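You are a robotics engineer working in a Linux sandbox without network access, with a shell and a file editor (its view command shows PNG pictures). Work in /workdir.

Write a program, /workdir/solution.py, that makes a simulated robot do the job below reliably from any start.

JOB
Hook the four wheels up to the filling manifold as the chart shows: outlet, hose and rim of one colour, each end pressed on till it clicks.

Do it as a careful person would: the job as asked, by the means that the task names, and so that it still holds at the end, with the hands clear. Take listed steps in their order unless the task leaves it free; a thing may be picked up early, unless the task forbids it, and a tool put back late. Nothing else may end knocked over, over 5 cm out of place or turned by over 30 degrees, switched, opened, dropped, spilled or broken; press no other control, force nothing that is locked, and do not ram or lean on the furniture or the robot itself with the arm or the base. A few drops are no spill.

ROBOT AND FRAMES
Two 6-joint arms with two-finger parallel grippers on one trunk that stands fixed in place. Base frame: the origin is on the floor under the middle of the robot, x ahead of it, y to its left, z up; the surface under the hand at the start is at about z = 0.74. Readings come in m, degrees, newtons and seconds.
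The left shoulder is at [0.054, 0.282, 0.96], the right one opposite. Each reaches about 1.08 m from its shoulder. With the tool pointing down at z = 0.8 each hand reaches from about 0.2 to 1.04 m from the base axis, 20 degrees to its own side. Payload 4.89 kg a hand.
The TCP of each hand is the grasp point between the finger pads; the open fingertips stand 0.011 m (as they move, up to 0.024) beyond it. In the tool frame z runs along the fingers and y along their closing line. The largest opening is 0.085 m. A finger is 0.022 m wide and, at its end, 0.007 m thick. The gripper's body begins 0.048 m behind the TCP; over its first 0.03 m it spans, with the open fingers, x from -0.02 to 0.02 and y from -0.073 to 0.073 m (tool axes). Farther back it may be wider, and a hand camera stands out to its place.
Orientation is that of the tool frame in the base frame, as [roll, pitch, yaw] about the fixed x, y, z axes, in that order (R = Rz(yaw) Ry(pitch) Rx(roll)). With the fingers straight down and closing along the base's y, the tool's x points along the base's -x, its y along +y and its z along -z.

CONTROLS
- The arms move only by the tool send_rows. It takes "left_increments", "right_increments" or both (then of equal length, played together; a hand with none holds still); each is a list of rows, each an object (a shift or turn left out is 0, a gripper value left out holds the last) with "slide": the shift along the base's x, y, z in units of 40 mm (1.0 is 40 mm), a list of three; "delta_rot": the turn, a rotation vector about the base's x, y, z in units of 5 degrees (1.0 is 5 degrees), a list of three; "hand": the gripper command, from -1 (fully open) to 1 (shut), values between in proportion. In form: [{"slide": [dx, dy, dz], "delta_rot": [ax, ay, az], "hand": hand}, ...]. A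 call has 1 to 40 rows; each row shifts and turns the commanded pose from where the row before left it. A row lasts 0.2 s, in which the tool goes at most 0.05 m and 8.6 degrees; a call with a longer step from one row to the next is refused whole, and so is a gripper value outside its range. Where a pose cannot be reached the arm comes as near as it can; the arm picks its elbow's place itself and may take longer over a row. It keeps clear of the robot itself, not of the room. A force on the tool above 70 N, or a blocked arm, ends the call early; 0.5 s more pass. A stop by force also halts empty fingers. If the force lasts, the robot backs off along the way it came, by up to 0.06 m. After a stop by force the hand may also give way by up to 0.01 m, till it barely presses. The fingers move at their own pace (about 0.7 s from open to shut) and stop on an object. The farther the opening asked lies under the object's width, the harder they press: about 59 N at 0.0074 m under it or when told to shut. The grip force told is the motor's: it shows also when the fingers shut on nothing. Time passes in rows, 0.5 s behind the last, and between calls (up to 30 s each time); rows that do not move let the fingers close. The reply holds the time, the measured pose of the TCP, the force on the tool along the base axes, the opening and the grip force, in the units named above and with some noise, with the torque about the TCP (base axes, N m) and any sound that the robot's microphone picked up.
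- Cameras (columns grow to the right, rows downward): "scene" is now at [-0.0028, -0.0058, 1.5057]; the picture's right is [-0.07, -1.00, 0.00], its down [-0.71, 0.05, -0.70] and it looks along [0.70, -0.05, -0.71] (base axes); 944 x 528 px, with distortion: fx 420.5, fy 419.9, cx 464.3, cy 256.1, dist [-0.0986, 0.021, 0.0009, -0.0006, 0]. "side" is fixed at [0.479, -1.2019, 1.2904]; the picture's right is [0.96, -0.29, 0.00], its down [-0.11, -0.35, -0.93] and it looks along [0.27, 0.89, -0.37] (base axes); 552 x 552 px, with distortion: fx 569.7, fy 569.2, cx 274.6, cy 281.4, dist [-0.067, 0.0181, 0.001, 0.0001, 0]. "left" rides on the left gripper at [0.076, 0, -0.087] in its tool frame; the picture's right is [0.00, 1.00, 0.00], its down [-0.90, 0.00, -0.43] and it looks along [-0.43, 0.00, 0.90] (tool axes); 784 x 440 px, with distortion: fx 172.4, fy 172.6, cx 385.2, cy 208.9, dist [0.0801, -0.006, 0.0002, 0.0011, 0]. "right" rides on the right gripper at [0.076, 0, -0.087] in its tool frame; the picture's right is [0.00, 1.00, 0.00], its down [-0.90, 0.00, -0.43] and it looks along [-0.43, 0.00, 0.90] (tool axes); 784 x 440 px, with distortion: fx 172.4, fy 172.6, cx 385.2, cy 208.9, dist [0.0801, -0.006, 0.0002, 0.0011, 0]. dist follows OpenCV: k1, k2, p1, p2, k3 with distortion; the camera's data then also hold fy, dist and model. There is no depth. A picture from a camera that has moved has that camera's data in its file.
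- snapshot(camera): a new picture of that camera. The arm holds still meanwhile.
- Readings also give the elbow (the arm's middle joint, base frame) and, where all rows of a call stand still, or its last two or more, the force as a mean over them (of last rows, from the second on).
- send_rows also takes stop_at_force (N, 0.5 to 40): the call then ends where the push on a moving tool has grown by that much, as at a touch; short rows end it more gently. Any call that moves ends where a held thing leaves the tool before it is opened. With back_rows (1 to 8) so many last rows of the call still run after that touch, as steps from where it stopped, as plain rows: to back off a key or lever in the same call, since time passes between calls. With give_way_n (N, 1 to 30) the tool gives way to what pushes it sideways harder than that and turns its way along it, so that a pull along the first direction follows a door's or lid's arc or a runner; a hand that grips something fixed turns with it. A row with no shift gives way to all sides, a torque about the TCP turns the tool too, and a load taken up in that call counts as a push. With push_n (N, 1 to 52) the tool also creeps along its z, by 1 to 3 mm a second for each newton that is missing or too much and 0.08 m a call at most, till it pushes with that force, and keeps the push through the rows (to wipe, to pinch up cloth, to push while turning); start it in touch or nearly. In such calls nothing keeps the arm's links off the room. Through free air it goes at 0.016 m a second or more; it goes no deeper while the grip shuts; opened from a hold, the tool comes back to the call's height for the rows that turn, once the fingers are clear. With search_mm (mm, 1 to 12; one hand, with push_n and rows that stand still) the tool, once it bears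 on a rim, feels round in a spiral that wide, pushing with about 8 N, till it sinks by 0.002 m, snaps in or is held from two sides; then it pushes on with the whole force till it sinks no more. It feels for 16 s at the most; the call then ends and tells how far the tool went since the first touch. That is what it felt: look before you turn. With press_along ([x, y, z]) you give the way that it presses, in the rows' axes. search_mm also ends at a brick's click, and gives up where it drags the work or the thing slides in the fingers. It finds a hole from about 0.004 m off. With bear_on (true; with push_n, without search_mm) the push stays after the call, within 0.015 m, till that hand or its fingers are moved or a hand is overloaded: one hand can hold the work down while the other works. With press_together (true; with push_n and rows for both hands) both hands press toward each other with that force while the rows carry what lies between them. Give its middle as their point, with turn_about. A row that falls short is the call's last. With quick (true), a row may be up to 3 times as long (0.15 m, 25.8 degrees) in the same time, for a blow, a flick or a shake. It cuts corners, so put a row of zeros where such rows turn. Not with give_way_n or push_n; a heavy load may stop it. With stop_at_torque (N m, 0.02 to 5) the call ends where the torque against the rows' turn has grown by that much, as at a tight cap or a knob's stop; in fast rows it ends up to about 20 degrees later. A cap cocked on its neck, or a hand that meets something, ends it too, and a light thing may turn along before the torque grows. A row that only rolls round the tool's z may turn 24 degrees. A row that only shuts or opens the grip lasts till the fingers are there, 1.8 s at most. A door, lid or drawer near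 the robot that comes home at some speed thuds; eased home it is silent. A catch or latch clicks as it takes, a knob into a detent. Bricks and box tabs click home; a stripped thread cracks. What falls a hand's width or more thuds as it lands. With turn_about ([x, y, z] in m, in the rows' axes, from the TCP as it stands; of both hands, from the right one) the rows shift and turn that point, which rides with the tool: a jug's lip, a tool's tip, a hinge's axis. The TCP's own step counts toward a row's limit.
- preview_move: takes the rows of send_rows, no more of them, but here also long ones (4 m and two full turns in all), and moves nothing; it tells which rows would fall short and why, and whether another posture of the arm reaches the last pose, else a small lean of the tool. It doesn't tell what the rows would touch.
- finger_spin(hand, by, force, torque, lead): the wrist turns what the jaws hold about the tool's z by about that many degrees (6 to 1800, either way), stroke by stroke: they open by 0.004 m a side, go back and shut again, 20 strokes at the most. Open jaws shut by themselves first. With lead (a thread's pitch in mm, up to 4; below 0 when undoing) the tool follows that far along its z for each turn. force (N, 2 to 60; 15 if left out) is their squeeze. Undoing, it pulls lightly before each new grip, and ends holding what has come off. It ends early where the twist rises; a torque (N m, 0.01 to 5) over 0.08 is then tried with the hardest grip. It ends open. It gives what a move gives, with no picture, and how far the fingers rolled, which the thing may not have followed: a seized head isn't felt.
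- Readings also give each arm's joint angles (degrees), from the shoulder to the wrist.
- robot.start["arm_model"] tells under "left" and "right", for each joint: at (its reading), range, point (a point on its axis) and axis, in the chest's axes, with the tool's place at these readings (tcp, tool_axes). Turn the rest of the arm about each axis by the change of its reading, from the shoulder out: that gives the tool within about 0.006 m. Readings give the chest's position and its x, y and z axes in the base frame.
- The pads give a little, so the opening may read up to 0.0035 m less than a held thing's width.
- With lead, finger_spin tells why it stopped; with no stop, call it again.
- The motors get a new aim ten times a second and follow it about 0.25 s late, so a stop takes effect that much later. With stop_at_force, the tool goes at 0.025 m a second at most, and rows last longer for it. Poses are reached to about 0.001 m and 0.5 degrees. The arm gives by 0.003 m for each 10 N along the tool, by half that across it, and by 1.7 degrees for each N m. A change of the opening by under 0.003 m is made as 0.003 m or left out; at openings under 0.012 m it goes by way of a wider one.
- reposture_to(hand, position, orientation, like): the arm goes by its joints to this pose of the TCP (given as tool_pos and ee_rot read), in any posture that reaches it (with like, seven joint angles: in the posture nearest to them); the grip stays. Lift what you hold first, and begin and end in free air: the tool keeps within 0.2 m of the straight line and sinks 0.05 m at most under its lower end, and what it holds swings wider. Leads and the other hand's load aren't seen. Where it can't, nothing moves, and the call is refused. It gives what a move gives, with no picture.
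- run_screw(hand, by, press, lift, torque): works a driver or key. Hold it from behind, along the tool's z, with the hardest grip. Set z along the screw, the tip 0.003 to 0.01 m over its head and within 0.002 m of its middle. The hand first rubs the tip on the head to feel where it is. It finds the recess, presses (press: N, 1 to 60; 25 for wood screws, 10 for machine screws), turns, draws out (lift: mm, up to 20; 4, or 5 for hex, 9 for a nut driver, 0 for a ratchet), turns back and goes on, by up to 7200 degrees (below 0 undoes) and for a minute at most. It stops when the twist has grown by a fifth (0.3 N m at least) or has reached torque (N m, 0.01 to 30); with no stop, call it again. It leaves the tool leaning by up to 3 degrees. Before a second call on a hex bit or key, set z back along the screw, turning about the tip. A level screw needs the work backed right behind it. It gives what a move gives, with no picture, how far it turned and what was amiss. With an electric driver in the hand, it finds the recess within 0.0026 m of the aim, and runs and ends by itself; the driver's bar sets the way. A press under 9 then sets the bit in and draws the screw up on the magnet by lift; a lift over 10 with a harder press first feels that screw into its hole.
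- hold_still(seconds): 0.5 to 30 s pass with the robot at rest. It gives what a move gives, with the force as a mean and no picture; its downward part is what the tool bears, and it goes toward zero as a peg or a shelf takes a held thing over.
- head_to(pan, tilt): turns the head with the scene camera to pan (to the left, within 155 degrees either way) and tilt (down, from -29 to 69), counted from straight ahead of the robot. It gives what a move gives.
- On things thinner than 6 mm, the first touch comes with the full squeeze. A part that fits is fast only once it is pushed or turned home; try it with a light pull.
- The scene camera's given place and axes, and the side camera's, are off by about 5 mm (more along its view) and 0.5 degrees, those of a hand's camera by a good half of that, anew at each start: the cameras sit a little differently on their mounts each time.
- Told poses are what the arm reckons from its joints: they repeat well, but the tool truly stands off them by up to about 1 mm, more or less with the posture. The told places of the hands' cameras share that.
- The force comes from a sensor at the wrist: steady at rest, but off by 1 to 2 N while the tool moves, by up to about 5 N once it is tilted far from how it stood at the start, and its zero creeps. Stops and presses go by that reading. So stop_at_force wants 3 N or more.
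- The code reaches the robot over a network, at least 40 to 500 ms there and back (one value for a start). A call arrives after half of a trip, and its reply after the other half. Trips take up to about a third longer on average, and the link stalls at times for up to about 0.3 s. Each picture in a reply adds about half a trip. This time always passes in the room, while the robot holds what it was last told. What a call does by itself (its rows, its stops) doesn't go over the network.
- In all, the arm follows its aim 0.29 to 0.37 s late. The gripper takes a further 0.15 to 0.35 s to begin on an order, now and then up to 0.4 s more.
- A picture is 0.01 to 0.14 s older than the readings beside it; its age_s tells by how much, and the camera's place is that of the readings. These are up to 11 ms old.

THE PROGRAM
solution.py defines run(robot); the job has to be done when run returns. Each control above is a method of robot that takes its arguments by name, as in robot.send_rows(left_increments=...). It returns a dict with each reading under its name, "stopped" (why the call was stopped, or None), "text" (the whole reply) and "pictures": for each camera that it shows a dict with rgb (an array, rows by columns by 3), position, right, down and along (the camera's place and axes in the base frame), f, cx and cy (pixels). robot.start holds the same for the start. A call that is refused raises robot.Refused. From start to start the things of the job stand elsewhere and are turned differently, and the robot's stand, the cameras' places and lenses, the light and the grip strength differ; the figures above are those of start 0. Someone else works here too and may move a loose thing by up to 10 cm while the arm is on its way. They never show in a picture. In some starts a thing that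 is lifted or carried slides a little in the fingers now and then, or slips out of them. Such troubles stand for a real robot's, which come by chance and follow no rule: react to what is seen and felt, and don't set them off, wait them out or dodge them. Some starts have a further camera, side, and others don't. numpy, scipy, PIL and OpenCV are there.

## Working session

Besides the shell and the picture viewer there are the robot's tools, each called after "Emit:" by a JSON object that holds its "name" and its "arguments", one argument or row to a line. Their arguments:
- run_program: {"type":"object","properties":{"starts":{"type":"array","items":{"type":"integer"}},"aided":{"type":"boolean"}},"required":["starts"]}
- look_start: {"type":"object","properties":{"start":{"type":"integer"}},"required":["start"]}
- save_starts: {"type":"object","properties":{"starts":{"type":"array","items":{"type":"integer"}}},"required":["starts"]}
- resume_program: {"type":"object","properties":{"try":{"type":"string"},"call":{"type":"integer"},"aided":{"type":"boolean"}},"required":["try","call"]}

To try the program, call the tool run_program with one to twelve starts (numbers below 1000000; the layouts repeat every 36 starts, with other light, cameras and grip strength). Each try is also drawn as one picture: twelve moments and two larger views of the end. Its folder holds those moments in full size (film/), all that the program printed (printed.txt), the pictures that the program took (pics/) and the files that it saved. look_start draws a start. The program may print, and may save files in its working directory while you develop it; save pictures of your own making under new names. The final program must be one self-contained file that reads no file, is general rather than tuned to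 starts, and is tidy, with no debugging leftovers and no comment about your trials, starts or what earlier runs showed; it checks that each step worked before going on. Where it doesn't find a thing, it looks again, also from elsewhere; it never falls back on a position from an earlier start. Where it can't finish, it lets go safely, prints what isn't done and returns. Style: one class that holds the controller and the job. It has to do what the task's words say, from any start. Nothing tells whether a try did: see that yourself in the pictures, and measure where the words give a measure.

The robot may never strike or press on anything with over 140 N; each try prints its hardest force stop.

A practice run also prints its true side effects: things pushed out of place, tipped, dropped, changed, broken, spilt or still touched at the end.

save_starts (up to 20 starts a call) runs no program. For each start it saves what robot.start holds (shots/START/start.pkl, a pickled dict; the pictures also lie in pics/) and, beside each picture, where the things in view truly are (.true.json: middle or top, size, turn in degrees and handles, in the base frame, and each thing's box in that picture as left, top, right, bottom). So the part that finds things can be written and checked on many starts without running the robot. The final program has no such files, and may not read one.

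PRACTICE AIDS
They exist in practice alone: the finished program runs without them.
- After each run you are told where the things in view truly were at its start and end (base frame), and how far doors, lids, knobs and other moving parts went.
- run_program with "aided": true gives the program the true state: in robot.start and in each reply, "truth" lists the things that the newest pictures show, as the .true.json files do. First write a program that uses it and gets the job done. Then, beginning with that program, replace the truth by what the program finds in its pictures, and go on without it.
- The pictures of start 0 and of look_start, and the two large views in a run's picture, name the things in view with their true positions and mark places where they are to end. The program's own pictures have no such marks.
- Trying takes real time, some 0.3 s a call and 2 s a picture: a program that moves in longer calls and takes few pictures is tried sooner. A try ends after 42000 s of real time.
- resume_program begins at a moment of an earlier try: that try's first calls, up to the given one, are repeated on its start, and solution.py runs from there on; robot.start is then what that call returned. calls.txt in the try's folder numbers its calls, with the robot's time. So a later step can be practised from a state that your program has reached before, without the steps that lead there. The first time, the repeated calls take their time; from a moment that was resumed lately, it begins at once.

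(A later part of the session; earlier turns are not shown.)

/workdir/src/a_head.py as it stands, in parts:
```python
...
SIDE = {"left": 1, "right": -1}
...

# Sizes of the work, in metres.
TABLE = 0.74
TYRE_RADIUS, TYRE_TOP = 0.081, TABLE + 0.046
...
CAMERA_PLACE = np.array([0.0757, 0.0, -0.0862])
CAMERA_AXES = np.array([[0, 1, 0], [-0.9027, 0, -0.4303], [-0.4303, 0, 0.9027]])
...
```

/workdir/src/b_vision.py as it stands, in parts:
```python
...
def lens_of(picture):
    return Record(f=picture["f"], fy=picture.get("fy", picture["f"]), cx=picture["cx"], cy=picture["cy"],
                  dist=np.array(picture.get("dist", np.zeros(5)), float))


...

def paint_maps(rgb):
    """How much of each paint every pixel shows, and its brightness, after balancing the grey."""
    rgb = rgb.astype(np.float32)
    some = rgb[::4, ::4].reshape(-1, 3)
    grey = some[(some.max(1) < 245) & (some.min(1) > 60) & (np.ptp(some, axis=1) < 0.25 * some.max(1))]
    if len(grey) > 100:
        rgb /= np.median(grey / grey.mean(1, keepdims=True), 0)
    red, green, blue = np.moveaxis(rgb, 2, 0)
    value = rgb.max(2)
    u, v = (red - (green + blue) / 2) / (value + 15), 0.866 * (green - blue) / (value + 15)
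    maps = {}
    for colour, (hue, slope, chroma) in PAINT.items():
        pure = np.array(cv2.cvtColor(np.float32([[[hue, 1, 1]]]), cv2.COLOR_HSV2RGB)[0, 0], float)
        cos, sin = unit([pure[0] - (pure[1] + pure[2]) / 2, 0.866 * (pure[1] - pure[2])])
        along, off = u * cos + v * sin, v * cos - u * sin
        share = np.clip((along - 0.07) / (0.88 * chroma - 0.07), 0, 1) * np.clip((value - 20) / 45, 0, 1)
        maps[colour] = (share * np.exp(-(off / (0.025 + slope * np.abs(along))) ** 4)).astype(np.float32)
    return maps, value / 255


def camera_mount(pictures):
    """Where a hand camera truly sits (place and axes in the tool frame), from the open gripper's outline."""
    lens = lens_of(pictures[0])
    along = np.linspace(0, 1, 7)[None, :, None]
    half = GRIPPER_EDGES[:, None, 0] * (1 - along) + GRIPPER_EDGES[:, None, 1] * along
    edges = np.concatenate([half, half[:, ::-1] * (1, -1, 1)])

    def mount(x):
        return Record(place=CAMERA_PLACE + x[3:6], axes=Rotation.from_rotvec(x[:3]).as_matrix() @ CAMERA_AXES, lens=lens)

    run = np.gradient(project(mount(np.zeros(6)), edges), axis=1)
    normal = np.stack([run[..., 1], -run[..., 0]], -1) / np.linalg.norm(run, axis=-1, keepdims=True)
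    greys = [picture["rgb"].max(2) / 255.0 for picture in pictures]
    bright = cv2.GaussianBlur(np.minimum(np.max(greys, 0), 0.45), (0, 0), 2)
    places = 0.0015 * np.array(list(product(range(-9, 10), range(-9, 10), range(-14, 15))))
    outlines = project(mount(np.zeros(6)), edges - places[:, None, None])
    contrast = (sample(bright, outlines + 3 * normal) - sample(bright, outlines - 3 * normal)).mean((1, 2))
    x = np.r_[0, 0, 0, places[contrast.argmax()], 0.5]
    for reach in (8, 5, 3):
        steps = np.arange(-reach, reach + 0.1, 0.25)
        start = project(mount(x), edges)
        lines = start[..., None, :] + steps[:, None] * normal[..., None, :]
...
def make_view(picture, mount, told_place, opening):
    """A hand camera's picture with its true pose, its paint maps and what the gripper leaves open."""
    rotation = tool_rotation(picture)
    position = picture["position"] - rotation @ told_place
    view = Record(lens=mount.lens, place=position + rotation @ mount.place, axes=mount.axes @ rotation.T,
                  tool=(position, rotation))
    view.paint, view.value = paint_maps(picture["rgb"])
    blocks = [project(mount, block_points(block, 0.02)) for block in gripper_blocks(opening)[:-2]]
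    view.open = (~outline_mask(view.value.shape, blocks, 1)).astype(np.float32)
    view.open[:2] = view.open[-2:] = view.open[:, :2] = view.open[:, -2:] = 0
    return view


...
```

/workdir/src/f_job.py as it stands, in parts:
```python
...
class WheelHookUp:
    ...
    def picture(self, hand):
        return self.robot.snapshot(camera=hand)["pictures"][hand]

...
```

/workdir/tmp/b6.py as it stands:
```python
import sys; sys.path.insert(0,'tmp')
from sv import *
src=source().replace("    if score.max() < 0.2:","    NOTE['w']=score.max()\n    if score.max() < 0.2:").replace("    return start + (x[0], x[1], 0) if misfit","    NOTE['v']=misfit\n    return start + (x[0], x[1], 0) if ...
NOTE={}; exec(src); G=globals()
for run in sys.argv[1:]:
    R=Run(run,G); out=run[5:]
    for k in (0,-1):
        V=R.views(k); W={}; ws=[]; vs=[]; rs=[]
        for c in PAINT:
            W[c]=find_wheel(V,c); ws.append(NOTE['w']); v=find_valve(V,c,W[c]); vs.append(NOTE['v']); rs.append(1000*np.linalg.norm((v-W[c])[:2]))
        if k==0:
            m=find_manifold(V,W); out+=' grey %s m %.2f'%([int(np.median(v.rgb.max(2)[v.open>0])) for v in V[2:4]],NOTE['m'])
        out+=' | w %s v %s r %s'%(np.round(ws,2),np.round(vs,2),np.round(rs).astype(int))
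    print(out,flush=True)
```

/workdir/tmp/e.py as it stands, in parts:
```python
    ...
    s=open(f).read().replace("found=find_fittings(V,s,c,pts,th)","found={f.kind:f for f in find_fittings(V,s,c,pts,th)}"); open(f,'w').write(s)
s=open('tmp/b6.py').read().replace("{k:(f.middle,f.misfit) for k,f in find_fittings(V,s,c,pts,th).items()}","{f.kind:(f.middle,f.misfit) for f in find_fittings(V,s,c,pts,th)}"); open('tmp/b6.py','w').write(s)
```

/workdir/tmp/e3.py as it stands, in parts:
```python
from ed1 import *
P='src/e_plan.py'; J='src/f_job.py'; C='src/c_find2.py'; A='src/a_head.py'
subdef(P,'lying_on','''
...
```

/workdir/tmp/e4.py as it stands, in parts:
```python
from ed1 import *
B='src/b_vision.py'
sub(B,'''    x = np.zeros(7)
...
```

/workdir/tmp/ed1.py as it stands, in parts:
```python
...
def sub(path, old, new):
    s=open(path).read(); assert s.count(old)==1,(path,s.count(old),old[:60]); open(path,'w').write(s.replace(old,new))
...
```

```bash
cd /workdir && PYTHONPATH=tmp python3 - <<'E'
from ed1 import *
sub('src/b_vision.py','''def paint_maps(rgb):
    """How much of each paint every pixel shows, and its brightness, after balancing the grey."""''','''def paint_maps(rgb, gain):
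    """How much of each paint every pixel shows, and its brightness, after balancing the grey and the exposure."""''')
sub('src/b_vision.py','''    red, green, blue = np.moveaxis(rgb, 2, 0)
    value = rgb.max(2)
''','''    red, green, blue = np.moveaxis(gain * rgb, 2, 0)
    value = gain * rgb.max(2)
''')
sub('src/b_vision.py','''    """Where a hand camera truly sits (place and axes in the tool frame), from the open gripper's outline."""
    lens = lens_of(pictures[0])
''','''    """Where a hand camera truly sits (place and axes in the tool frame), from the open gripper's outline.

    The record also holds the camera's lens and the gain that brings its pictures to the usual brightness.
    """
    lens = lens_of(pictures[0])
    greys = [picture["rgb"].max(2) / 255.0 for picture in pictures]
    gain = float(USUAL_GREY / np.median([grey[:len(grey) // 2] for grey in greys]))
''')
sub('src/b_vision.py','''        return Record(place=CAMERA_PLACE + x[3:6], axes=Rotation.from_rotvec(x[:3]).as_matrix() @ CAMERA_AXES, lens=lens)
''','''        axes = Rotation.from_rotvec(x[:3]).as_matrix() @ CAMERA_AXES
        return Record(place=CAMERA_PLACE + x[3:6], axes=axes, lens=lens, gain=gain)
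''')
sub('src/b_vision.py','''    greys = [picture["rgb"].max(2) / 255.0 for picture in pictures]
    bright =''','''    bright =''')
sub('src/b_vision.py','paint_maps(picture["rgb"])','paint_maps(picture["rgb"], mount.gain)')
sub('src/a_head.py','''
# Sizes of the work''','''USUAL_GREY = 0.6

# Sizes of the work''')
sub('tmp/b6.py',"[int(np.median(v.rgb.max(2)[v.open>0])) for v in V[2:4]]","[round(R.M[h][0].gain,2) for h in SIDE]")
E
(python3 tmp/b6.py runs/020_*  > tmp/b6a.txt 2>&1 &) ; python3 tmp/b6.py runs/024_* > tmp/b6b.txt 2>&1; sleep 15; cat tmp/b6a.txt tmp/b6b.txt
```

```text
020_start38 grey [0.74, 0.82] m 1.79 | w [0.66 0.58 0.55 0.57] v [0.4  0.46 0.25 0.28] r [33 33 34 34] | w [0.57 0.38 0.47 0.38] v [0.49 0.58 0.32 0.43] r [32 31 34 32]
020_start39 grey [0.75, 0.78] m 1.97 | w [0.58 0.53 0.6  0.55] v [0.38 0.46 0.22 0.31] r [34 34 34 34] | w [0.52 0.4  0.57 0.44] v [0.44 0.55 0.31 0.43] r [33 33 33 32]
020_start42 grey [0.96, 0.83] m 1.72 | w [0.63 0.53 0.56 0.53] v [0.39 0.42 0.24 0.31] r [33 33 35 34] | w [0.56 0.42 0.54 0.41] v [0.52 0.56 0.31 0.46] r [32 33 34 33]
020_start48 grey [0.88, 0.94] m 1.78 | w [0.67 0.62 0.53 0.6 ] v [0.33 0.37 0.24 0.27] r [32 32 30 32] | w [0.57 0.45 0.53 0.51] v [0.41 0.55 0.28 0.37] r [31 31 31 32]
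020_start51 grey [1.04, 0.97] m 1.86 | w [0.63 0.62 0.59 0.55] v [0.35 0.37 0.23 0.27] r [31 32 34 33] | w [0.56 0.51 0.55 0.43] v [0.41 0.52 0.32 0.37] r [31 32 34 32]
020_start60 grey [0.65, 0.86] m 1.86 | w [0.68 0.51 0.57 0.5 ] v [0.34 0.38 0.26 0.3 ] r [35 35 34 34] | w [0.58 0.44 0.51 0.42] v [0.41 0.5  0.31 0.44] r [34 34 34 32]
020_start62 grey [0.78, 0.89] m 1.71 | w [0.67 0.62 0.57 0.57] v [0.33 0.44 0.23 0.31] r [33 33 34 33] | w [0.58 0.51 0.49 0.39] v [0.4  0.57 0.27 0.42] r [32 32 33 32]
020_start66 grey [0.84, 0.69] m 1.86 | w [0.66 0.6  0.58 0.6 ] v [0.33 0.37 0.24 0.26] r [34 34 32 32] | w [0.58 0.43 0.49 0.45] v [0.39 0.59 0.3  0.37] r [33 33 30 31]
024_start42 grey [0.96, 0.83] m 1.72 | w [0.63 0.53 0.56 0.53] v [0.39 0.43 0.23 0.31] r [33 33 35 34] | w [0.55 0.43 0.51 0.43] v [0.4  0.54 0.27 0.41] r [33 33 34 33]
024_start48 grey [0.88, 0.94] m 1.79 | w [0.67 0.62 0.53 0.6 ] v [0.32 0.38 0.24 0.27] r [32 32 30 32] | w [0.59 0.39 0.54 0.48] v [0.4  0.48 0.29 0.37] r [31 31 31 32]
024_start74 grey [0.74, 0.72] m 1.82 | w [0.65 0.58 0.58 0.56] v [0.41 0.52 0.22 0.35] r [33 33 33 33] | w [0.56 0.42 0.47 0.38] v [0.52 0.69 0.26 0.51] r [32 31 32 31]
024_start75 grey [1.09, 0.9] m 2.03 | w [0.69 0.66 0.66 0.61] v [0.29 0.35 0.22 0.3 ] r [34 34 34 34] | w [0.63 0.53 0.61 0.45] v [0.34 0.49 0.32 0.4 ] r [33 33 33 32]
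024_start78 grey [0.74, 0.78] m 1.83 | w [0.68 0.59 0.61 0.55] v [0.32 0.37 0.22 0.29] r [34 34 33 33] | w [0.61 0.46 0.54 0.41] v [0.41 0.52 0.27 0.38] r [33 33 32 31]
024_start84 grey [0.92, 0.91] m 1.91 | w [0.64 0.59 0.52 0.58] v [0.39 0.44 0.23 0.3 ] r [34 35 31 34] | w [0.55 0.44 0.53 0.46] v [0.4  0.59 0.33 0.44] r [34 33 32 33]
024_start87 grey [0.91, 0.91] m 1.74 | w [0.66 0.62 0.6  0.58] v [0.35 0.38 0.19 0.28] r [32 31 32 31] | w [0.53 0.45 0.52 0.41] v [0.48 0.54 0.27 0.42] r [31 31 31 30]
024_start96 grey [0.94, 1.03] m 1.80 | w [0.67 0.53 0.63 0.63] v [0.33 0.4  0.19 0.28] r [33 34 33 33] | w [0.58 0.47 0.57 0.5 ] v [0.39 0.52 0.25 0.4 ] r [32 31 32 31]
```

```bash
cd /workdir && awk '/^STEP 3/{f=1} f{print} /^DONE|^FAILED/{if(f)exit}' runs/024_start42/log.txt | cut -c1-220 | sed -n '12,100p' | grep -v "0.8275\|^ >" | head -80;  awk '/^STEP 5/{f=1} f{print} /^RESEATED/{if(f)exit}' runs/024_start87/log.txt | cut -c1-220; awk '/^STEP 6/{f=1} f{print} /^RESEATED/{if(f)exit}' runs/024_start87/log.txt | cut -c1-220
```

```text
   #113 l t354 23 {'stop_at_force': 7} [0.7184, -0.0122, 1.0906] F [-0.9, 0.3, -0.7] w 0.018  
   #114 l t362 34  [0.7723, 0.0038, 0.9642] F [-1.3, -0.2, 0.1] w 0.018  
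CARRY True
   #115 l t365 8  [0.7876, -0.0376, 0.8992] F [-1.2, 0.8, -0.4] w 0.018  
   #116 snap left
LINED [-0.0041  0.      0.0181] [ 0.91 -0.    0.42] m0.00 -> [-0.0047  0.      0.0178] [ 0.91 -0.    0.42] m0.00 socket [ 0.8004 -0.0237  0.808 ]
    centre [ 0.7993 -0.0237  0.8894] None
   #117 l t366 3  [0.7898, -0.0375, 0.8764] F [-0.5, 0.1, -1.0] w 0.018  
   #118 l t368 2 {'stop_at_force': 5} [0.7889, -0.0374, 0.851] F [-0.5, 0.9, -0.7] w 0.018  
   #119 l t370 3  [0.7889, -0.0374, 0.8511] F [-0.6, 0.8, -0.6] w 0.018  
   #120 l t372 10 {'stop_at_force': 8} [0.7886, -0.0374, 0.8457] F [-0.8, 0.1, 1.0] w 0.018 stopped in row 7 (left hand): the force on the tool changed  
   #121 l t373 4  [0.7885, -0.0376, 0.8456] F [-2.0, 1.1, 5.6] w 0.018  
   #122 l t375 4  [0.7883, -0.0377, 0.8455] F [-3.1, 1.3, 10.6] w 0.018  
   #123 l t376 4  [0.7879, -0.0378, 0.8456] F [1.2, -0.6, 16.0] w 0.018  
   #124 l t378 4  [0.788, -0.0381, 0.8454] F [-3.6, 3.8, 21.1] w 0.018  
   #125 l t380 6  [0.7873, -0.0369, 0.8459] F [-0.6, -1.0, 2.3] w 0.018  
   #126 l t382 4  [0.7873, -0.0369, 0.8459] F [-1.3, 0.1, -0.1] w 0.018  
   #127 l t385 12 {'stop_at_force': 5} [0.7871, -0.0373, 0.8769] F [-1.4, 0.1, -2.0] w 0.018  
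PRESS False 
   #128 l t386 3  [0.7887, -0.0374, 0.8984] F [-1.3, 1.0, -0.8] w 0.018  
   #129 snap left
LINED [-0.0047  0.      0.0178] [ 0.91 -0.    0.42] m0.00 -> [-0.0047  0.      0.0178] [ 0.91 -0.    0.42] m0.00 socket [ 0.8004 -0.0237  0.808 ]
    centre [ 0.8004 -0.0235  0.8886] None
   #130 l t388 3  [0.7894, -0.0366, 0.876] F [-1.1, -0.5, -0.5] w 0.018  
   #131 l t390 2 {'stop_at_force': 5} [0.7894, -0.0368, 0.8493] F [-1.3, 0.6, -0.8] w 0.018  
   #132 l t391 3  [0.7894, -0.0368, 0.8493] F [-1.1, 0.7, -0.8] w 0.018  
   #133 l t393 10 {'stop_at_force': 8} [0.7895, -0.0372, 0.8444] F [-1.2, 0.1, 1.3] w 0.018 stopped in row 7 (left hand): the force on the tool changed  
   #134 l t395 4  [0.7896, -0.0373, 0.8444] F [-1.0, 0.2, 6.4] w 0.018  
   #135 l t396 4  [0.7895, -0.0375, 0.8443] F [-2.1, 0.9, 11.8] w 0.018  
   #136 l t398 4  [0.7894, -0.0377, 0.8442] F [-3.1, 1.8, 16.9] w 0.018  
   #137 l t399 4  [0.7893, -0.0377, 0.8442] F [-4.2, 3.0, 22.4] w 0.018  
   #138 l t401 6  [0.7886, -0.037, 0.8447] F [-1.3, 1.0, 2.7] w 0.018  
   #139 l t403 4  [0.7886, -0.0369, 0.8456] F [-1.5, 0.4, -0.7] w 0.018  
   #140 l t406 12 {'stop_at_force': 5} [0.7887, -0.0371, 0.8751] F [-0.6, 0.6, -1.6] w 0.018  
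PRESS False 
   #141 l t408 3  [0.789, -0.0369, 0.898] F [-1.1, -0.1, -1.7] w 0.018  
   #142 snap left
LINED [-0.0047  0.      0.0178] [ 0.91 -0.    0.42] m0.00 -> [-0.0047  0.      0.0178] [ 0.91 -0.    0.42] m0.00 socket [ 0.8004 -0.0237  0.808 ]
    centre [ 0.8007 -0.023   0.8883] None
   #143 l t409 3  [0.7892, -0.0366, 0.8837] F [-1.1, 0.8, -1.2] w 0.018  ["left hand out of reach, approached as far as the arm can: row 2 (row 2: the arm would meet the robot's body; s"]
   #144 l t410 3 {'stop_at_force': 5} [0.7893, -0.0364, 0.8806] F [-1.2, 0.6, -1.0] w 0.018  ["left hand out of reach, approached as far as the arm can: row 1 (row 1: the arm would meet the robot's body; s"]
   #145 l t411 3  [0.7893, -0.0364, 0.8805] F [-1.2, 0.8, -1.3] w 0.018  
   #146 l t417 26 {'stop_at_force': 8} [0.7892, -0.0363, 0.8794] F [-1.0, -0.3, -0.1] w 0.018  
   #147 l t419 4  [0.7893, -0.0363, 0.8766] F [-1.3, -0.3, -1.3] w 0.018  
   #148 l t420 4  [0.7892, -0.0374, 0.8735] F [-1.4, -0.4, -0.3] w 0.018  
   #149 l t422 4  [0.7893, -0.0374, 0.8704] F [-2.1, 0.4, -0.6] w 0.018  
   #150 l t424 4  [0.7892, -0.0375, 0.8671] F [-0.6, 0.5, -0.4] w 0.018  
   #151 l t425 4  [0.7893, -0.0375, 0.8642] F [-0.7, 0.1, -0.7] w 0.018  
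   #152 l t427 4  [0.7894, -0.0374, 0.8619] F [-1.5, 0.2, -1.0] w 0.018  
   #153 l t428 4  [0.7894, -0.0374, 0.8619] F [-1.8, 0.2, -1.2] w 0.018  ["left hand out of reach, approached as far as the arm can: row 1 (row 1: the arm would meet the robot's body; s"]
   #154 l t429 4  [0.7894, -0.0374, 0.8619] F [-1.4, 0.2, -0.7] w 0.018  ["left hand out of reach, approached as far as the arm can: row 1 (row 1: the arm would meet the robot's body; s"]
   #155 l t430 4  [0.7894, -0.0374, 0.8619] F [-1.5, -0.3, -1.0] w 0.018  ["left hand out of reach, approached as far as the arm can: row 1 (row 1: the arm would meet the robot's body; s"]
   #156 l t431 4  [0.7893, -0.0377, 0.8587] F [-1.1, 0.2, -0.4] w 0.018  
   #157 l t433 4  [0.7894, -0.0373, 0.8579] F [-1.0, 0.5, -0.1] w 0.018  
   #158 l t434 4  [0.7894, -0.0373, 0.8579] F [-1.1, 0.3, 0.2] w 0.018  ["left hand out of reach, approached as far as the arm can: row 1 (row 1: the arm would meet the robot's body; s"]
   #159 l t435 4  [0.7894, -0.0373, 0.8579] F [-1.0, 0.6, 0.0] w 0.018  ["left hand out of reach, approached as far as the arm can: row 1 (row 1: the arm would meet the robot's body; s"]
   #160 l t436 4  [0.7894, -0.0373, 0.8579] F [-1.1, 0.5, -0.1] w 0.018  ["left hand out of reach, approached as far as the arm can: row 1 (row 1: the arm would meet the robot's body; s"]
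   #161 l t437 4  [0.7894, -0.0373, 0.8579] F [-1.3, 0.6, -0.3] w 0.018  ["left hand out of reach, approached as far as the arm can: row 1 (row 1: the arm would meet the robot's body; s"]
   #162 l t438 4  [0.7894, -0.0373, 0.8579] F [-1.2, 0.5, -0.1] w 0.018  ["left hand out of reach, approached as far as the arm can: row 1 (row 1: the arm would meet the robot's body; s"]
   #163 l t439 4  [0.7894, -0.0373, 0.8579] F [-1.0, 0.7, -0.4] w 0.018  ["left hand out of reach, approached as far as the arm can: row 1 (row 1: the arm would meet the robot's body; s"]
   #164 l t440 4  [0.7894, -0.0373, 0.8579] F [-1.1, 0.3, 0.0] w 0.018  ["left hand out of reach, approached as far as the arm can: row 1 (row 1: the arm would meet the robot's body; s"]
   #165 l t441 4  [0.7894, -0.0373, 0.8579] F [-1.1, 0.3, -0.2] w 0.018  ["left hand out of reach, approached as far as the arm can: row 1 (row 1: the arm would meet the robot's body; s"]
   #166 l t442 4  [0.7894, -0.0373, 0.8579] F [-1.5, 0.4, -0.1] w 0.018  ["left hand out of reach, approached as far as the arm can: row 1 (row 1: the arm would meet the robot's body; s"]
   #167 l t443 4  [0.7894, -0.0373, 0.8579] F [-0.9, 0.5, -0.5] w 0.018  ["left hand out of reach, approached as far as the arm can: row 1 (row 1: the arm would meet the robot's body; s"]
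   #168 l t444 4  [0.7894, -0.0373, 0.8579] F [-1.0, 0.5, 0.0] w 0.018  ["left hand out of reach, approached as far as the arm can: row 1 (row 1: the arm would meet the robot's body; s"]
   #169 l t444 4  [0.7894, -0.0373, 0.8579] F [-0.8, 0.7, -0.3] w 0.018  ["left hand out of reach, approached as far as the arm can: row 1 (row 1: the arm would meet the robot's body; s"]
   #170 l t446 4  [0.7894, -0.0373, 0.8579] F [-1.1, 0.2, -0.2] w 0.018  ["left hand out of reach, approached as far as the arm can: row 1 (row 1: the arm would meet the robot's body; s"]
   #171 l t446 4  [0.7894, -0.0373, 0.8579] F [-1.0, 0.5, 0.0] w 0.018  ["left hand out of reach, approached as far as the arm can: row 1 (row 1: the arm would meet the robot's body; s"]
   #172 l t449 7 {'stop_at_force': 5} [0.7894, -0.0373, 0.8579] F [-1.0, 0.6, -0.4] w 0.018  
PRESS False 
   #173 l t450 5  [0.7889, -0.0379, 0.8986] F [-1.1, 0.8, -1.8] w 0.018  
   #174 snap left
LINED [-0.0047  0.      0.0178] [ 0.91 -0.    0.42] m0.00 -> [-0.0047  0.      0.0178] [ 0.91 -0.    0.42] m0.00 socket [ 0.8004 -0.0237  0.808 ]
    centre [ 0.8005 -0.024   0.8888] None
   #175 l t452 3  [0.7876, -0.0386, 0.8779] F [-1.1, 0.4, -0.7] w 0.018  
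   #176 l t454 2 {'stop_at_force': 5} [0.7878, -0.0386, 0.8519] F [-1.6, 0.3, -0.1] w 0.018  
   #177 l t456 3  [0.7878, -0.0386, 0.8521] F [-1.3, 0.2, 0.1] w 0.018  
   #178 l t458 10 {'stop_at_force': 8} [0.7885, -0.0392, 0.8422] F [-0.6, 0.4, -0.5] w 0.018 stopped in row 9 (left hand): the force on the tool changed  
   #179 l t460 4  [0.7887, -0.039, 0.8423] F [-0.5, -1.3, 3.1] w 0.018  
   #180 l t461 4  [0.7886, -0.0394, 0.8421] F [-2.3, 1.5, 10.8] w 0.018  
STEP 5 right yellow chuck RESEAT cost 3.6 az 70
 > reseat
   #185 r t589 24  [0.9011, 0.0326, 1.0197] F [-1.2, -0.7, 1.0] w 0.0563  
   #186 r t598 7 {'stop_at_force': 6} [0.9207, 0.0828, 0.8711] F [-1.9, -0.7, 2.5] w 0.0563  
   #187 r t599 3  [0.9208, 0.0827, 0.8712] F [-1.9, -0.8, 2.5] w 0.0563  
   #188 r t602 1  [0.9207, 0.0828, 0.8716] F [-1.2, -1.0, 2.3] w 0.0056  
   #189 r t603 1  [0.9207, 0.0828, 0.8716] F [-1.4, -0.7, 2.3] w 0.0317  
   #190 r t605 4  [0.9212, 0.0827, 0.8679] F [-2.0, 0.1, 1.8] w 0.0317  
   #191 r t607 1  [0.9214, 0.0824, 0.8694] F [-1.5, -1.7, 3.8] w 0.0059  
   #192 r t609 1  [0.9209, 0.0826, 0.8683] F [-1.7, -0.2, 1.7] w 0.032  
   #193 r t610 4  [0.9209, 0.0826, 0.8655] F [-0.5, -0.6, 1.9] w 0.032  
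   #194 r t612 1  [0.9212, 0.0819, 0.8678] F [-2.2, -1.6, 6.2] w 0.0013  
   #195 r t614 1  [0.9212, 0.0818, 0.8679] F [-1.5, 0.1, 1.3] w 0.032  
   #196 r t616 4  [0.921, 0.0828, 0.8622] F [-1.1, -1.1, 1.1] w 0.032  
 > leave
   #197 r t617 1  [0.921, 0.0828, 0.8622] F [-0.9, -1.2, 0.9] w 0.032  
   #198 r t622 6 {'stop_at_force': 8} [0.8975, 0.0173, 0.9419] F [-1.6, -0.7, 1.2] w 0.032  
RESEATED False
STEP 6 right yellow chuck RESEAT cost 4.6 az 70
 > reseat
   #223 r t691 24  [0.9022, 0.0322, 1.0187] F [-1.0, -0.1, 1.2] w 0.0563  
   #224 r t699 7 {'stop_at_force': 6} [0.9206, 0.083, 0.8717] F [-2.1, -0.3, 1.4] w 0.0563  
   #225 r t701 3  [0.9207, 0.0828, 0.8719] F [-2.0, -0.3, 1.3] w 0.0563  
   #226 r t702 1  [0.9207, 0.0828, 0.8718] F [-1.8, -0.6, 1.5] w 0.0023  
   #227 r t704 1  [0.9207, 0.0828, 0.8718] F [-2.2, -0.4, 1.3] w 0.0324  
   #228 r t706 4  [0.9208, 0.0829, 0.8685] F [-1.4, -0.7, 1.1] w 0.0324  
   #229 r t708 1  [0.921, 0.0827, 0.8687] F [-1.4, -0.4, 1.6] w 0.0032  
   #230 r t709 1  [0.921, 0.0827, 0.8687] F [-1.6, -0.7, 1.3] w 0.032  
   #231 r t711 4  [0.9209, 0.0827, 0.8657] F [-1.8, -0.5, 1.0] w 0.032  
   #232 r t712 1  [0.9208, 0.0822, 0.867] F [-3.2, -1.8, 3.3] w 0.0023  
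   #233 r t714 1  [0.921, 0.0825, 0.8658] F [-1.7, 0.2, 1.3] w 0.032  
   #234 r t716 4  [0.9211, 0.0824, 0.8626] F [-1.5, -0.3, 1.8] w 0.032  
 > leave
   #235 r t716 1  [0.9211, 0.0824, 0.8627] F [-1.6, -0.5, 1.6] w 0.032  
   #236 r t722 6 {'stop_at_force': 8} [0.897, 0.0171, 0.9428] F [-1.4, 0.4, 0.9] w 0.032  
RESEATED False
```

```bash
cd /workdir && ls && wc -l src/* && cat build.sh && cat src/a_head.py src/b_vision.py
```

```text
build.sh
pics
runs
shots
solution.py
src
start0
tmp
  157 src/a_head.py
  188 src/b_vision.py
  110 src/c_find.py
  277 src/c_find2.py
   69 src/d_arm.py
  458 src/e_plan.py
  427 src/f_job.py
 1686 total
#!/bin/sh
cd /workdir
if [ "$1" = final ]; then cat src/*.py > solution.py; else cat src/*.py tmp/dev_tail.py tmp/dev_job.py > solution.py; [ -n "$1" ] && echo "$1" >> solution.py; fi
python -c "exec(open('solution.py').read())"
"""Hooks four wheels up to a filling manifold: outlet, hose and rim of one colour.

The hand cameras find the outlets, the valves and the hose ends by fitting their known shapes to
pictures from several places. Each end is taken with the tool leaning against its axis, stood
upright over its socket and pressed on until it is heard to snap.
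"""
from collections import Counter
from functools import lru_cache
from itertools import permutations, product
from types import SimpleNamespace as Record

import cv2
import numpy as np
from scipy.ndimage import gaussian_filter1d, map_coordinates
from scipy.optimize import least_squares
from scipy.sparse.csgraph import connected_components, dijkstra, minimum_spanning_tree
from scipy.spatial import cKDTree
from scipy.spatial.transform import Rotation

UP = np.array([0.0, 0.0, 1.0])
DOWN = -UP
SIDE = {"left": 1, "right": -1}

# Paint: hue in degrees, hue tolerance as a slope, chroma of the pure paint.
PAINT = {"red": (1, 0.25, 0.60), "yellow": (47, 0.22, 0.62), "green": (138, 0.25, 0.50), "blue": (222, 0.11, 0.54)}
USUAL_GREY = 0.6

# Sizes of the work, in metres.
TABLE = 0.74
TYRE_RADIUS, TYRE_TOP = 0.081, TABLE + 0.046
RIM_RADIUS, RIM_TOP = 0.060, TABLE + 0.042
VALVE_OFFSET, VALVE_TOP = 0.034, TABLE + 0.078
STEM_LENGTH = 0.056
OUTLET_PITCH, OUTLET_TOP = 0.05, TABLE + 0.068
GRIP_WIDTH, FERRULE_WIDTH, HOSE_WIDTH = 0.018, 0.0104, 0.007

# Hose ends, along their axis from the middle of the coloured grip: parts as (from, to, radius,
# material), the tip, the shoulder between grip and ferrule, the grip's height once it is seated,
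# and the least depths to which a light and a firm push take the tip when it is inside its socket.
FITTING = {
    "plug": Record(tip=0.0355, shoulder=-0.0125, seated=OUTLET_TOP + 0.0205, entry=(0.0012, 0.005), parts=[
        (-0.032, -0.023, 0.0038, "paint"), (-0.023, -0.0125, 0.0052, "steel"), (-0.0125, 0.0125, 0.0092, "paint"),
        (0.0125, 0.0205, 0.0083, "steel"), (0.0205, 0.0355, 0.0036, "steel")]),
    "chuck": Record(tip=0.0225, shoulder=-0.0105, seated=VALVE_TOP + 0.013, entry=(0.0004, 0.0018), parts=[
        (-0.03, -0.021, 0.0038, "paint"), (-0.021, -0.0105, 0.0052, "steel"), (-0.0105, 0.0105, 0.0092, "paint"),
        (0.0105, 0.022, 0.0085, "brass")]),
}
ENDS = list(product(PAINT, FITTING))
INNER_HOSE, OUTER_HOSE = 0.30, 0.44

CARRY = TABLE + 0.165
GOOD_FIT = 0.45
APPROACH = 0.055
OPEN, LET_GO = 0.085, 0.032
ROW_SHIFT, ROW_TURN = 0.035, 8.0

# The hand camera as built, in the tool frame: its place and its right, down and along axes.
CAMERA_PLACE = np.array([0.0757, 0.0, -0.0862])
CAMERA_AXES = np.array([[0, 1, 0], [-0.9027, 0, -0.4303], [-0.4303, 0, 0.9027]])

# Straight edges of the open gripper's outline on its +y side, in the tool frame.
GRIPPER_EDGES = np.array([
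    [[0.00778, 0.04354, 0.01196], [0.0081, 0.04946, 0.01183]],
    [[-0.00638, 0.04298, 0.01178], [0.00586, 0.04308, 0.01202]],
    [[-0.01325, 0.04381, -0.0227], [-0.01355, 0.04411, 0.00785]],
    [[0.0181, 0.02117, -0.05858], [0.01787, 0.03015, -0.0481]],
    [[0.00801, 0.00914, -0.04697], [0.00794, 0.01521, -0.04693]],
    [[0.00486, 0.00182, -0.04693], [0.00758, 0.00732, -0.04695]],
    [[0.00838, 0.05089, 0.01009], [0.00842, 0.0509, 0.00493]],
])


# ---------------------------------------------------------------- geometry

def unit(v):
    v = np.asarray(v, float)
    return v / max(np.linalg.norm(v), 1e-12)


def level(azimuth):
    """The horizontal unit vector at an azimuth in degrees."""
    return np.array([np.cos(np.radians(azimuth)), np.sin(np.radians(azimuth)), 0.0])


def azimuth_of(v):
    return np.degrees(np.arctan2(v[1], v[0]))


def wrap(angle):
    return (angle + 180) % 360 - 180


def turn(axis, degrees):
    return Rotation.from_rotvec(unit(axis) * np.radians(degrees)).as_matrix()


def frame(z, toward_x):
    """The rotation with this z axis whose x axis lies as near as it can to toward_x."""
    z = unit(z)
    x = unit(toward_x - z * (z @ toward_x))
    return np.column_stack([x, np.cross(z, x), z])


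def across(axis):
    """Two unit vectors square to the axis; the first is the one that points most upward."""
    return frame(axis, UP if abs(axis[2]) < 0.999 else level(0)).T[:2]


def at_height(point, z):
    return np.array([point[0], point[1], z])


CIRCLE = np.column_stack([np.cos(np.arange(16) * np.pi / 8), np.sin(np.arange(16) * np.pi / 8)])
DIRECTIONS = np.array([np.sqrt(1 - z * z) * level(137.508 * i) + z * UP for i, z in enumerate(np.linspace(-1, 1, 500))])


def cone(origin, axis, start, end, radius, end_radius=None):
    """Points on both end circles of a round part."""
    ring = 1.013 * CIRCLE @ across(axis)
    return np.vstack([origin + axis * start + ring * radius, origin + axis * end + ring * (end_radius or radius)])


def finger_reach(opening):
    """How far the fingertips stand beyond the TCP."""
    return 0.024 - 0.013 * (max(opening - 0.01, 0) / 0.075) ** 2


def gripper_blocks(opening):
    """The gripper as blocks in the tool frame, each (z, x from, x to, y from, y to) at both its ends."""
    w, tip = opening / 2, finger_reach(opening)
    knee = -0.068 - 0.6 * (0.024 - tip)
    finger = [
        [(tip, -0.011, 0.011, w, w + 0.007), (tip - 0.0375, -0.011, 0.011, w, w + 0.007)],
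        [(tip - 0.007, -0.009, 0.009, w + 0.005, w + 0.012), (tip - 0.042, -0.011, 0.011, w + 0.005, w + 0.015)],
        [(tip - 0.041, -0.014, 0.014, w, w + 0.032), (knee, -0.014, 0.014, 0.03, 0.069 + 0.05 * w)],
        [(tip - 0.043, -0.0195, 0.0195, w, w + 0.014), (-0.062, -0.0195, 0.0195, 0.007, 0.03)],
        [(knee, -0.014, 0.014, 0.03, 0.069), (-0.095, -0.014, 0.014, 0.03, 0.045 + 0.5 * w)],
    ]
    mirrored = [[(z, x0, x1, -y1, -y0) for z, x0, x1, y0, y1 in block] for block in finger]
    return finger + mirrored + [
        [(-0.048, -0.014, 0.014, -0.022, 0.022), (-0.092, -0.022, 0.022, -0.04, 0.04)],
        [(-0.092, -0.036, 0.036, -0.036, 0.036), (-0.16, -0.036, 0.036, -0.036, 0.036)],
        [(-0.08, -0.061, -0.035, -0.019, 0.019), (-0.126, -0.061, -0.035, -0.019, 0.019)],
        [(-0.08, 0.068, 0.092, -0.021, 0.021), (-0.12, 0.04, 0.102, -0.021, 0.021)],
    ]


def block_points(block, spacing):
    """A grid of points through a block."""
    ends = np.array(block)
    counts = [int(size / spacing) + 2 for size in
              (np.ptp(ends[:, 0]), np.max(ends[:, 2] - ends[:, 1]), np.max(ends[:, 4] - ends[:, 3]))]
    s, u, v = (g.ravel() for g in np.meshgrid(*(np.linspace(0, 1, n) for n in counts)))
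    z, x0, x1, y0, y1 = (ends[0] + s[:, None] * (ends[1] - ends[0])).T
    return np.column_stack([x0 + u * (x1 - x0), y0 + v * (y1 - y0), z])


# ---------------------------------------------------------------- pictures

def lens_of(picture):
    return Record(f=picture["f"], fy=picture.get("fy", picture["f"]), cx=picture["cx"], cy=picture["cy"],
                  dist=np.array(picture.get("dist", np.zeros(5)), float))


def pixels_of(lens, local):
    """Pixels of points given in a camera's own axes; points outside its field land far off."""
    depth = np.maximum(local[..., 2], 1e-4)
    x, y = local[..., 0] / depth, local[..., 1] / depth
    r2 = x * x + y * y
    k1, k2, p1, p2, k3 = lens.dist
    gain = 1 + r2 * (k1 + r2 * (k2 + r2 * k3))
    uv = np.stack([lens.f * (x * gain + 2 * p1 * x * y + p2 * (r2 + 2 * x * x)) + lens.cx,
                   lens.fy * (y * gain + p1 * (r2 + 2 * y * y) + 2 * p2 * x * y) + lens.cy], -1)
    wide = r2 > 8
    uv[wide] = np.stack([x[wide], y[wide]], -1) / np.sqrt(r2[wide])[:, None] * 700 + (lens.cx, lens.cy)
    return uv


def project(view, points):
    return pixels_of(view.lens, (np.atleast_2d(points) - view.place) @ view.axes.T)


def rays_of(view, uv):
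    lens = view.lens
    matrix = np.array([[lens.f, 0, lens.cx], [0, lens.fy, lens.cy], [0, 0, 1]])
    flat = cv2.undistortPointsIter(np.asarray(uv, float).reshape(-1, 1, 2), matrix, lens.dist, None, None,
                                   (3, 30, 1e-8)).reshape(-1, 2)
    return np.column_stack([flat, np.ones(len(flat))]) @ view.axes


def sample(image, uv):
    """The image between its pixels; zero outside."""
    flat = uv.reshape(-1, 2)
    return map_coordinates(image, [flat[:, 1], flat[:, 0]], order=1).reshape(uv.shape[:-1])


def outline_mask(shape, outlines, grow=0):
    """The pixels inside the convex hulls of some sets of image points."""
    mask = np.zeros(shape, np.uint8)
    for uv in outlines:
        cv2.fillConvexPoly(mask, cv2.convexHull(np.round(uv * 8).astype(np.int32)), 1, shift=3)
    return cv2.dilate(mask, np.ones((2 * grow + 1, 2 * grow + 1), np.uint8)).astype(bool)


def paint_maps(rgb, gain):
    """How much of each paint every pixel shows, and its brightness, after balancing the grey and the exposure."""
    rgb = rgb.astype(np.float32)
    some = rgb[::4, ::4].reshape(-1, 3)
    grey = some[(some.max(1) < 245) & (some.min(1) > 60) & (np.ptp(some, axis=1) < 0.25 * some.max(1))]
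    if len(grey) > 100:
        rgb /= np.median(grey / grey.mean(1, keepdims=True), 0)
    red, green, blue = np.moveaxis(gain * rgb, 2, 0)
    value = gain * rgb.max(2)
    u, v = (red - (green + blue) / 2) / (value + 15), 0.866 * (green - blue) / (value + 15)
    maps = {}
    for colour, (hue, slope, chroma) in PAINT.items():
        pure = np.array(cv2.cvtColor(np.float32([[[hue, 1, 1]]]), cv2.COLOR_HSV2RGB)[0, 0], float)
        cos, sin = unit([pure[0] - (pure[1] + pure[2]) / 2, 0.866 * (pure[1] - pure[2])])
        along, off = u * cos + v * sin, v * cos - u * sin
        share = np.clip((along - 0.07) / (0.88 * chroma - 0.07), 0, 1) * np.clip((value - 20) / 45, 0, 1)
        maps[colour] = (share * np.exp(-(off / (0.025 + slope * np.abs(along))) ** 4)).astype(np.float32)
    return maps, value / 255


def camera_mount(pictures):
    """Where a hand camera truly sits (place and axes in the tool frame), from the open gripper's outline.

    The record also holds the camera's lens and the gain that brings its pictures to the usual brightness.
    """
    lens = lens_of(pictures[0])
    greys = [picture["rgb"].max(2) / 255.0 for picture in pictures]
    gain = float(USUAL_GREY / np.median([grey[:len(grey) // 2] for grey in greys]))
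    along = np.linspace(0, 1, 7)[None, :, None]
    half = GRIPPER_EDGES[:, None, 0] * (1 - along) + GRIPPER_EDGES[:, None, 1] * along
    edges = np.concatenate([half, half[:, ::-1] * (1, -1, 1)])

    def mount(x):
        axes = Rotation.from_rotvec(x[:3]).as_matrix() @ CAMERA_AXES
        return Record(place=CAMERA_PLACE + x[3:6], axes=axes, lens=lens, gain=gain)

    run = np.gradient(project(mount(np.zeros(6)), edges), axis=1)
    normal = np.stack([run[..., 1], -run[..., 0]], -1) / np.linalg.norm(run, axis=-1, keepdims=True)
    bright = cv2.GaussianBlur(np.minimum(np.max(greys, 0), 0.45), (0, 0), 2)
    places = 0.0015 * np.array(list(product(range(-9, 10), range(-9, 10), range(-14, 15))))
    outlines = project(mount(np.zeros(6)), edges - places[:, None, None])
    contrast = (sample(bright, outlines + 3 * normal) - sample(bright, outlines - 3 * normal)).mean((1, 2))
    x = np.r_[0, 0, 0, places[contrast.argmax()], 0.5]
    for reach in (8, 5, 3):
        steps = np.arange(-reach, reach + 0.1, 0.25)
        start = project(mount(x), edges)
        lines = start[..., None, :] + steps[:, None] * normal[..., None, :]
        rise = np.array([gaussian_filter1d(sample(grey, lines), 3, order=1, mode="nearest") for grey in greys])
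        weight = np.clip(rise.max(-1) / 0.025 - 0.3, 0, 1)
        peak = np.clip(rise - 0.6 * rise.max(-1, keepdims=True), 0, None) + 1e-12
        peak *= np.abs(steps - steps[rise.argmax(-1)][..., None]) < 2
        found = peak @ steps / peak.sum(-1)

        def misfit(x):
            """The last parameter is how far blur moves all edges outward."""
            off = ((project(mount(x), edges) - start) * normal).sum(-1) + x[6] - found
            return np.r_[(weight * off).ravel() / np.sqrt(len(greys)), x[:3] / 0.001, x[3:6] / 0.02, x[6]]

        x = least_squares(misfit, x, loss="soft_l1", f_scale=reach / 8, x_scale=[0.003] * 6 + [1]).x
    return mount(x)


def tool_rotation(picture):
    return np.array([picture["right"], picture["down"], picture["along"]], float).T @ CAMERA_AXES


def make_view(picture, mount, told_place, opening):
    """A hand camera's picture with its true pose, its paint maps and what the gripper leaves open."""
    rotation = tool_rotation(picture)
    position = picture["position"] - rotation @ told_place
    view = Record(lens=mount.lens, place=position + rotation @ mount.place, axes=mount.axes @ rotation.T,
                  tool=(position, rotation))
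    view.paint, view.value = paint_maps(picture["rgb"], mount.gain)
    blocks = [project(mount, block_points(block, 0.02)) for block in gripper_blocks(opening)[:-2]]
    view.open = (~outline_mask(view.value.shape, blocks, 1)).astype(np.float32)
    view.open[:2] = view.open[-2:] = view.open[:, :2] = view.open[:, -2:] = 0
    return view


def patch_around(view, points, images, weight):
    """The pixels around some points of a view: where they are, what the images show there, their weights."""
    uv = project(view, points)
    size = np.ptp(uv, axis=0).max()
    if size > 400:
        return None
    inside = outline_mask(weight.shape, [uv], int(3 + 0.08 * size)) & (weight > 0)
    stride = 1 + int(np.sqrt(inside.sum() / 2500))
    rows, columns = np.nonzero(inside[::stride, ::stride])
    rows, columns = rows * stride, columns * stride
    if len(rows) < 40:
        return None
    shown = np.column_stack([image[rows, columns] for image in images])
    return Record(view=view, uv=np.column_stack([columns, rows]).astype(np.float32), weight=weight[rows, columns],
                  shown=shown, ground=np.zeros_like(shown), blur=1.6 + 0.7 * stride)


def paint_over(patch, solids):
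    """What a patch would show of convex solids, each (points, values), the farthest drawn first."""
    drawn = patch.ground
    for points, values in sorted(solids, key=lambda solid: -np.linalg.norm(solid[0].mean(0) - patch.view.place)):
        hull = cv2.convexHull(project(patch.view, points).astype(np.float32))[:, 0].astype(float)
        run = np.roll(hull, -1, 0) - hull
        normal = np.column_stack([run[:, 1], -run[:, 0]]) / (np.linalg.norm(run, axis=1)[:, None] + 1e-9)
        outside = (normal @ patch.uv.T - (normal * hull).sum(1)[:, None]).max(0)
        cover = np.clip(0.5 - outside / patch.blur, 0, 1)[:, None]
        drawn = drawn + cover * (np.asarray(values) - drawn)
    return drawn


def misfit_of(solids, patches):
    """The share, 0 to 1, of what is drawn or shown in which solids and patches differ, in all but the worst patches."""
    shares = []
    for patch in patches:
        drawn = paint_over(patch, solids)
        wrong = (np.clip(np.abs(drawn - patch.shown) - 0.2, 0, 0.6) / 0.6).max(1) @ patch.weight
        total = (np.maximum(drawn, patch.shown) - patch.ground).max(1) @ patch.weight
        shares.append((wrong + 5) / (total + 5))
    return np.mean(sorted(shares)[:len(shares) - len(shares) // 3])


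def fit_solids(solids_at, patches, spread, rounds=12):
    """Fits solids to patches. Gives the parameters (zero at first, likely within spread) and the misfit."""
    spread = np.asarray(spread, float)

    def residuals(x):
        solids = solids_at(x)
        parts = [((paint_over(patch, solids) - patch.shown) * patch.weight[:, None]).ravel() for patch in patches]
        return np.concatenate(parts + [0.5 * x / spread])

    x, steps = np.zeros(len(spread)), np.where(spread < 0.01, 0.0002, 0.01)
    for _ in range(rounds):
        now = residuals(x)
        slopes = np.column_stack([residuals(x + step) - now for step in np.diag(steps)])
        trust = 1 / np.sqrt(1 + (now / 0.4) ** 2)
        trust[-len(x):] = 1
        move = np.linalg.solve(slopes.T @ (slopes * trust[:, None]), -slopes.T @ (now * trust))
        x = x + steps * move / max(1, np.abs(move).max() / 15)
        if np.abs(move).max() < 0.3:
            break
    return x, misfit_of(solids_at(x), patches)
```

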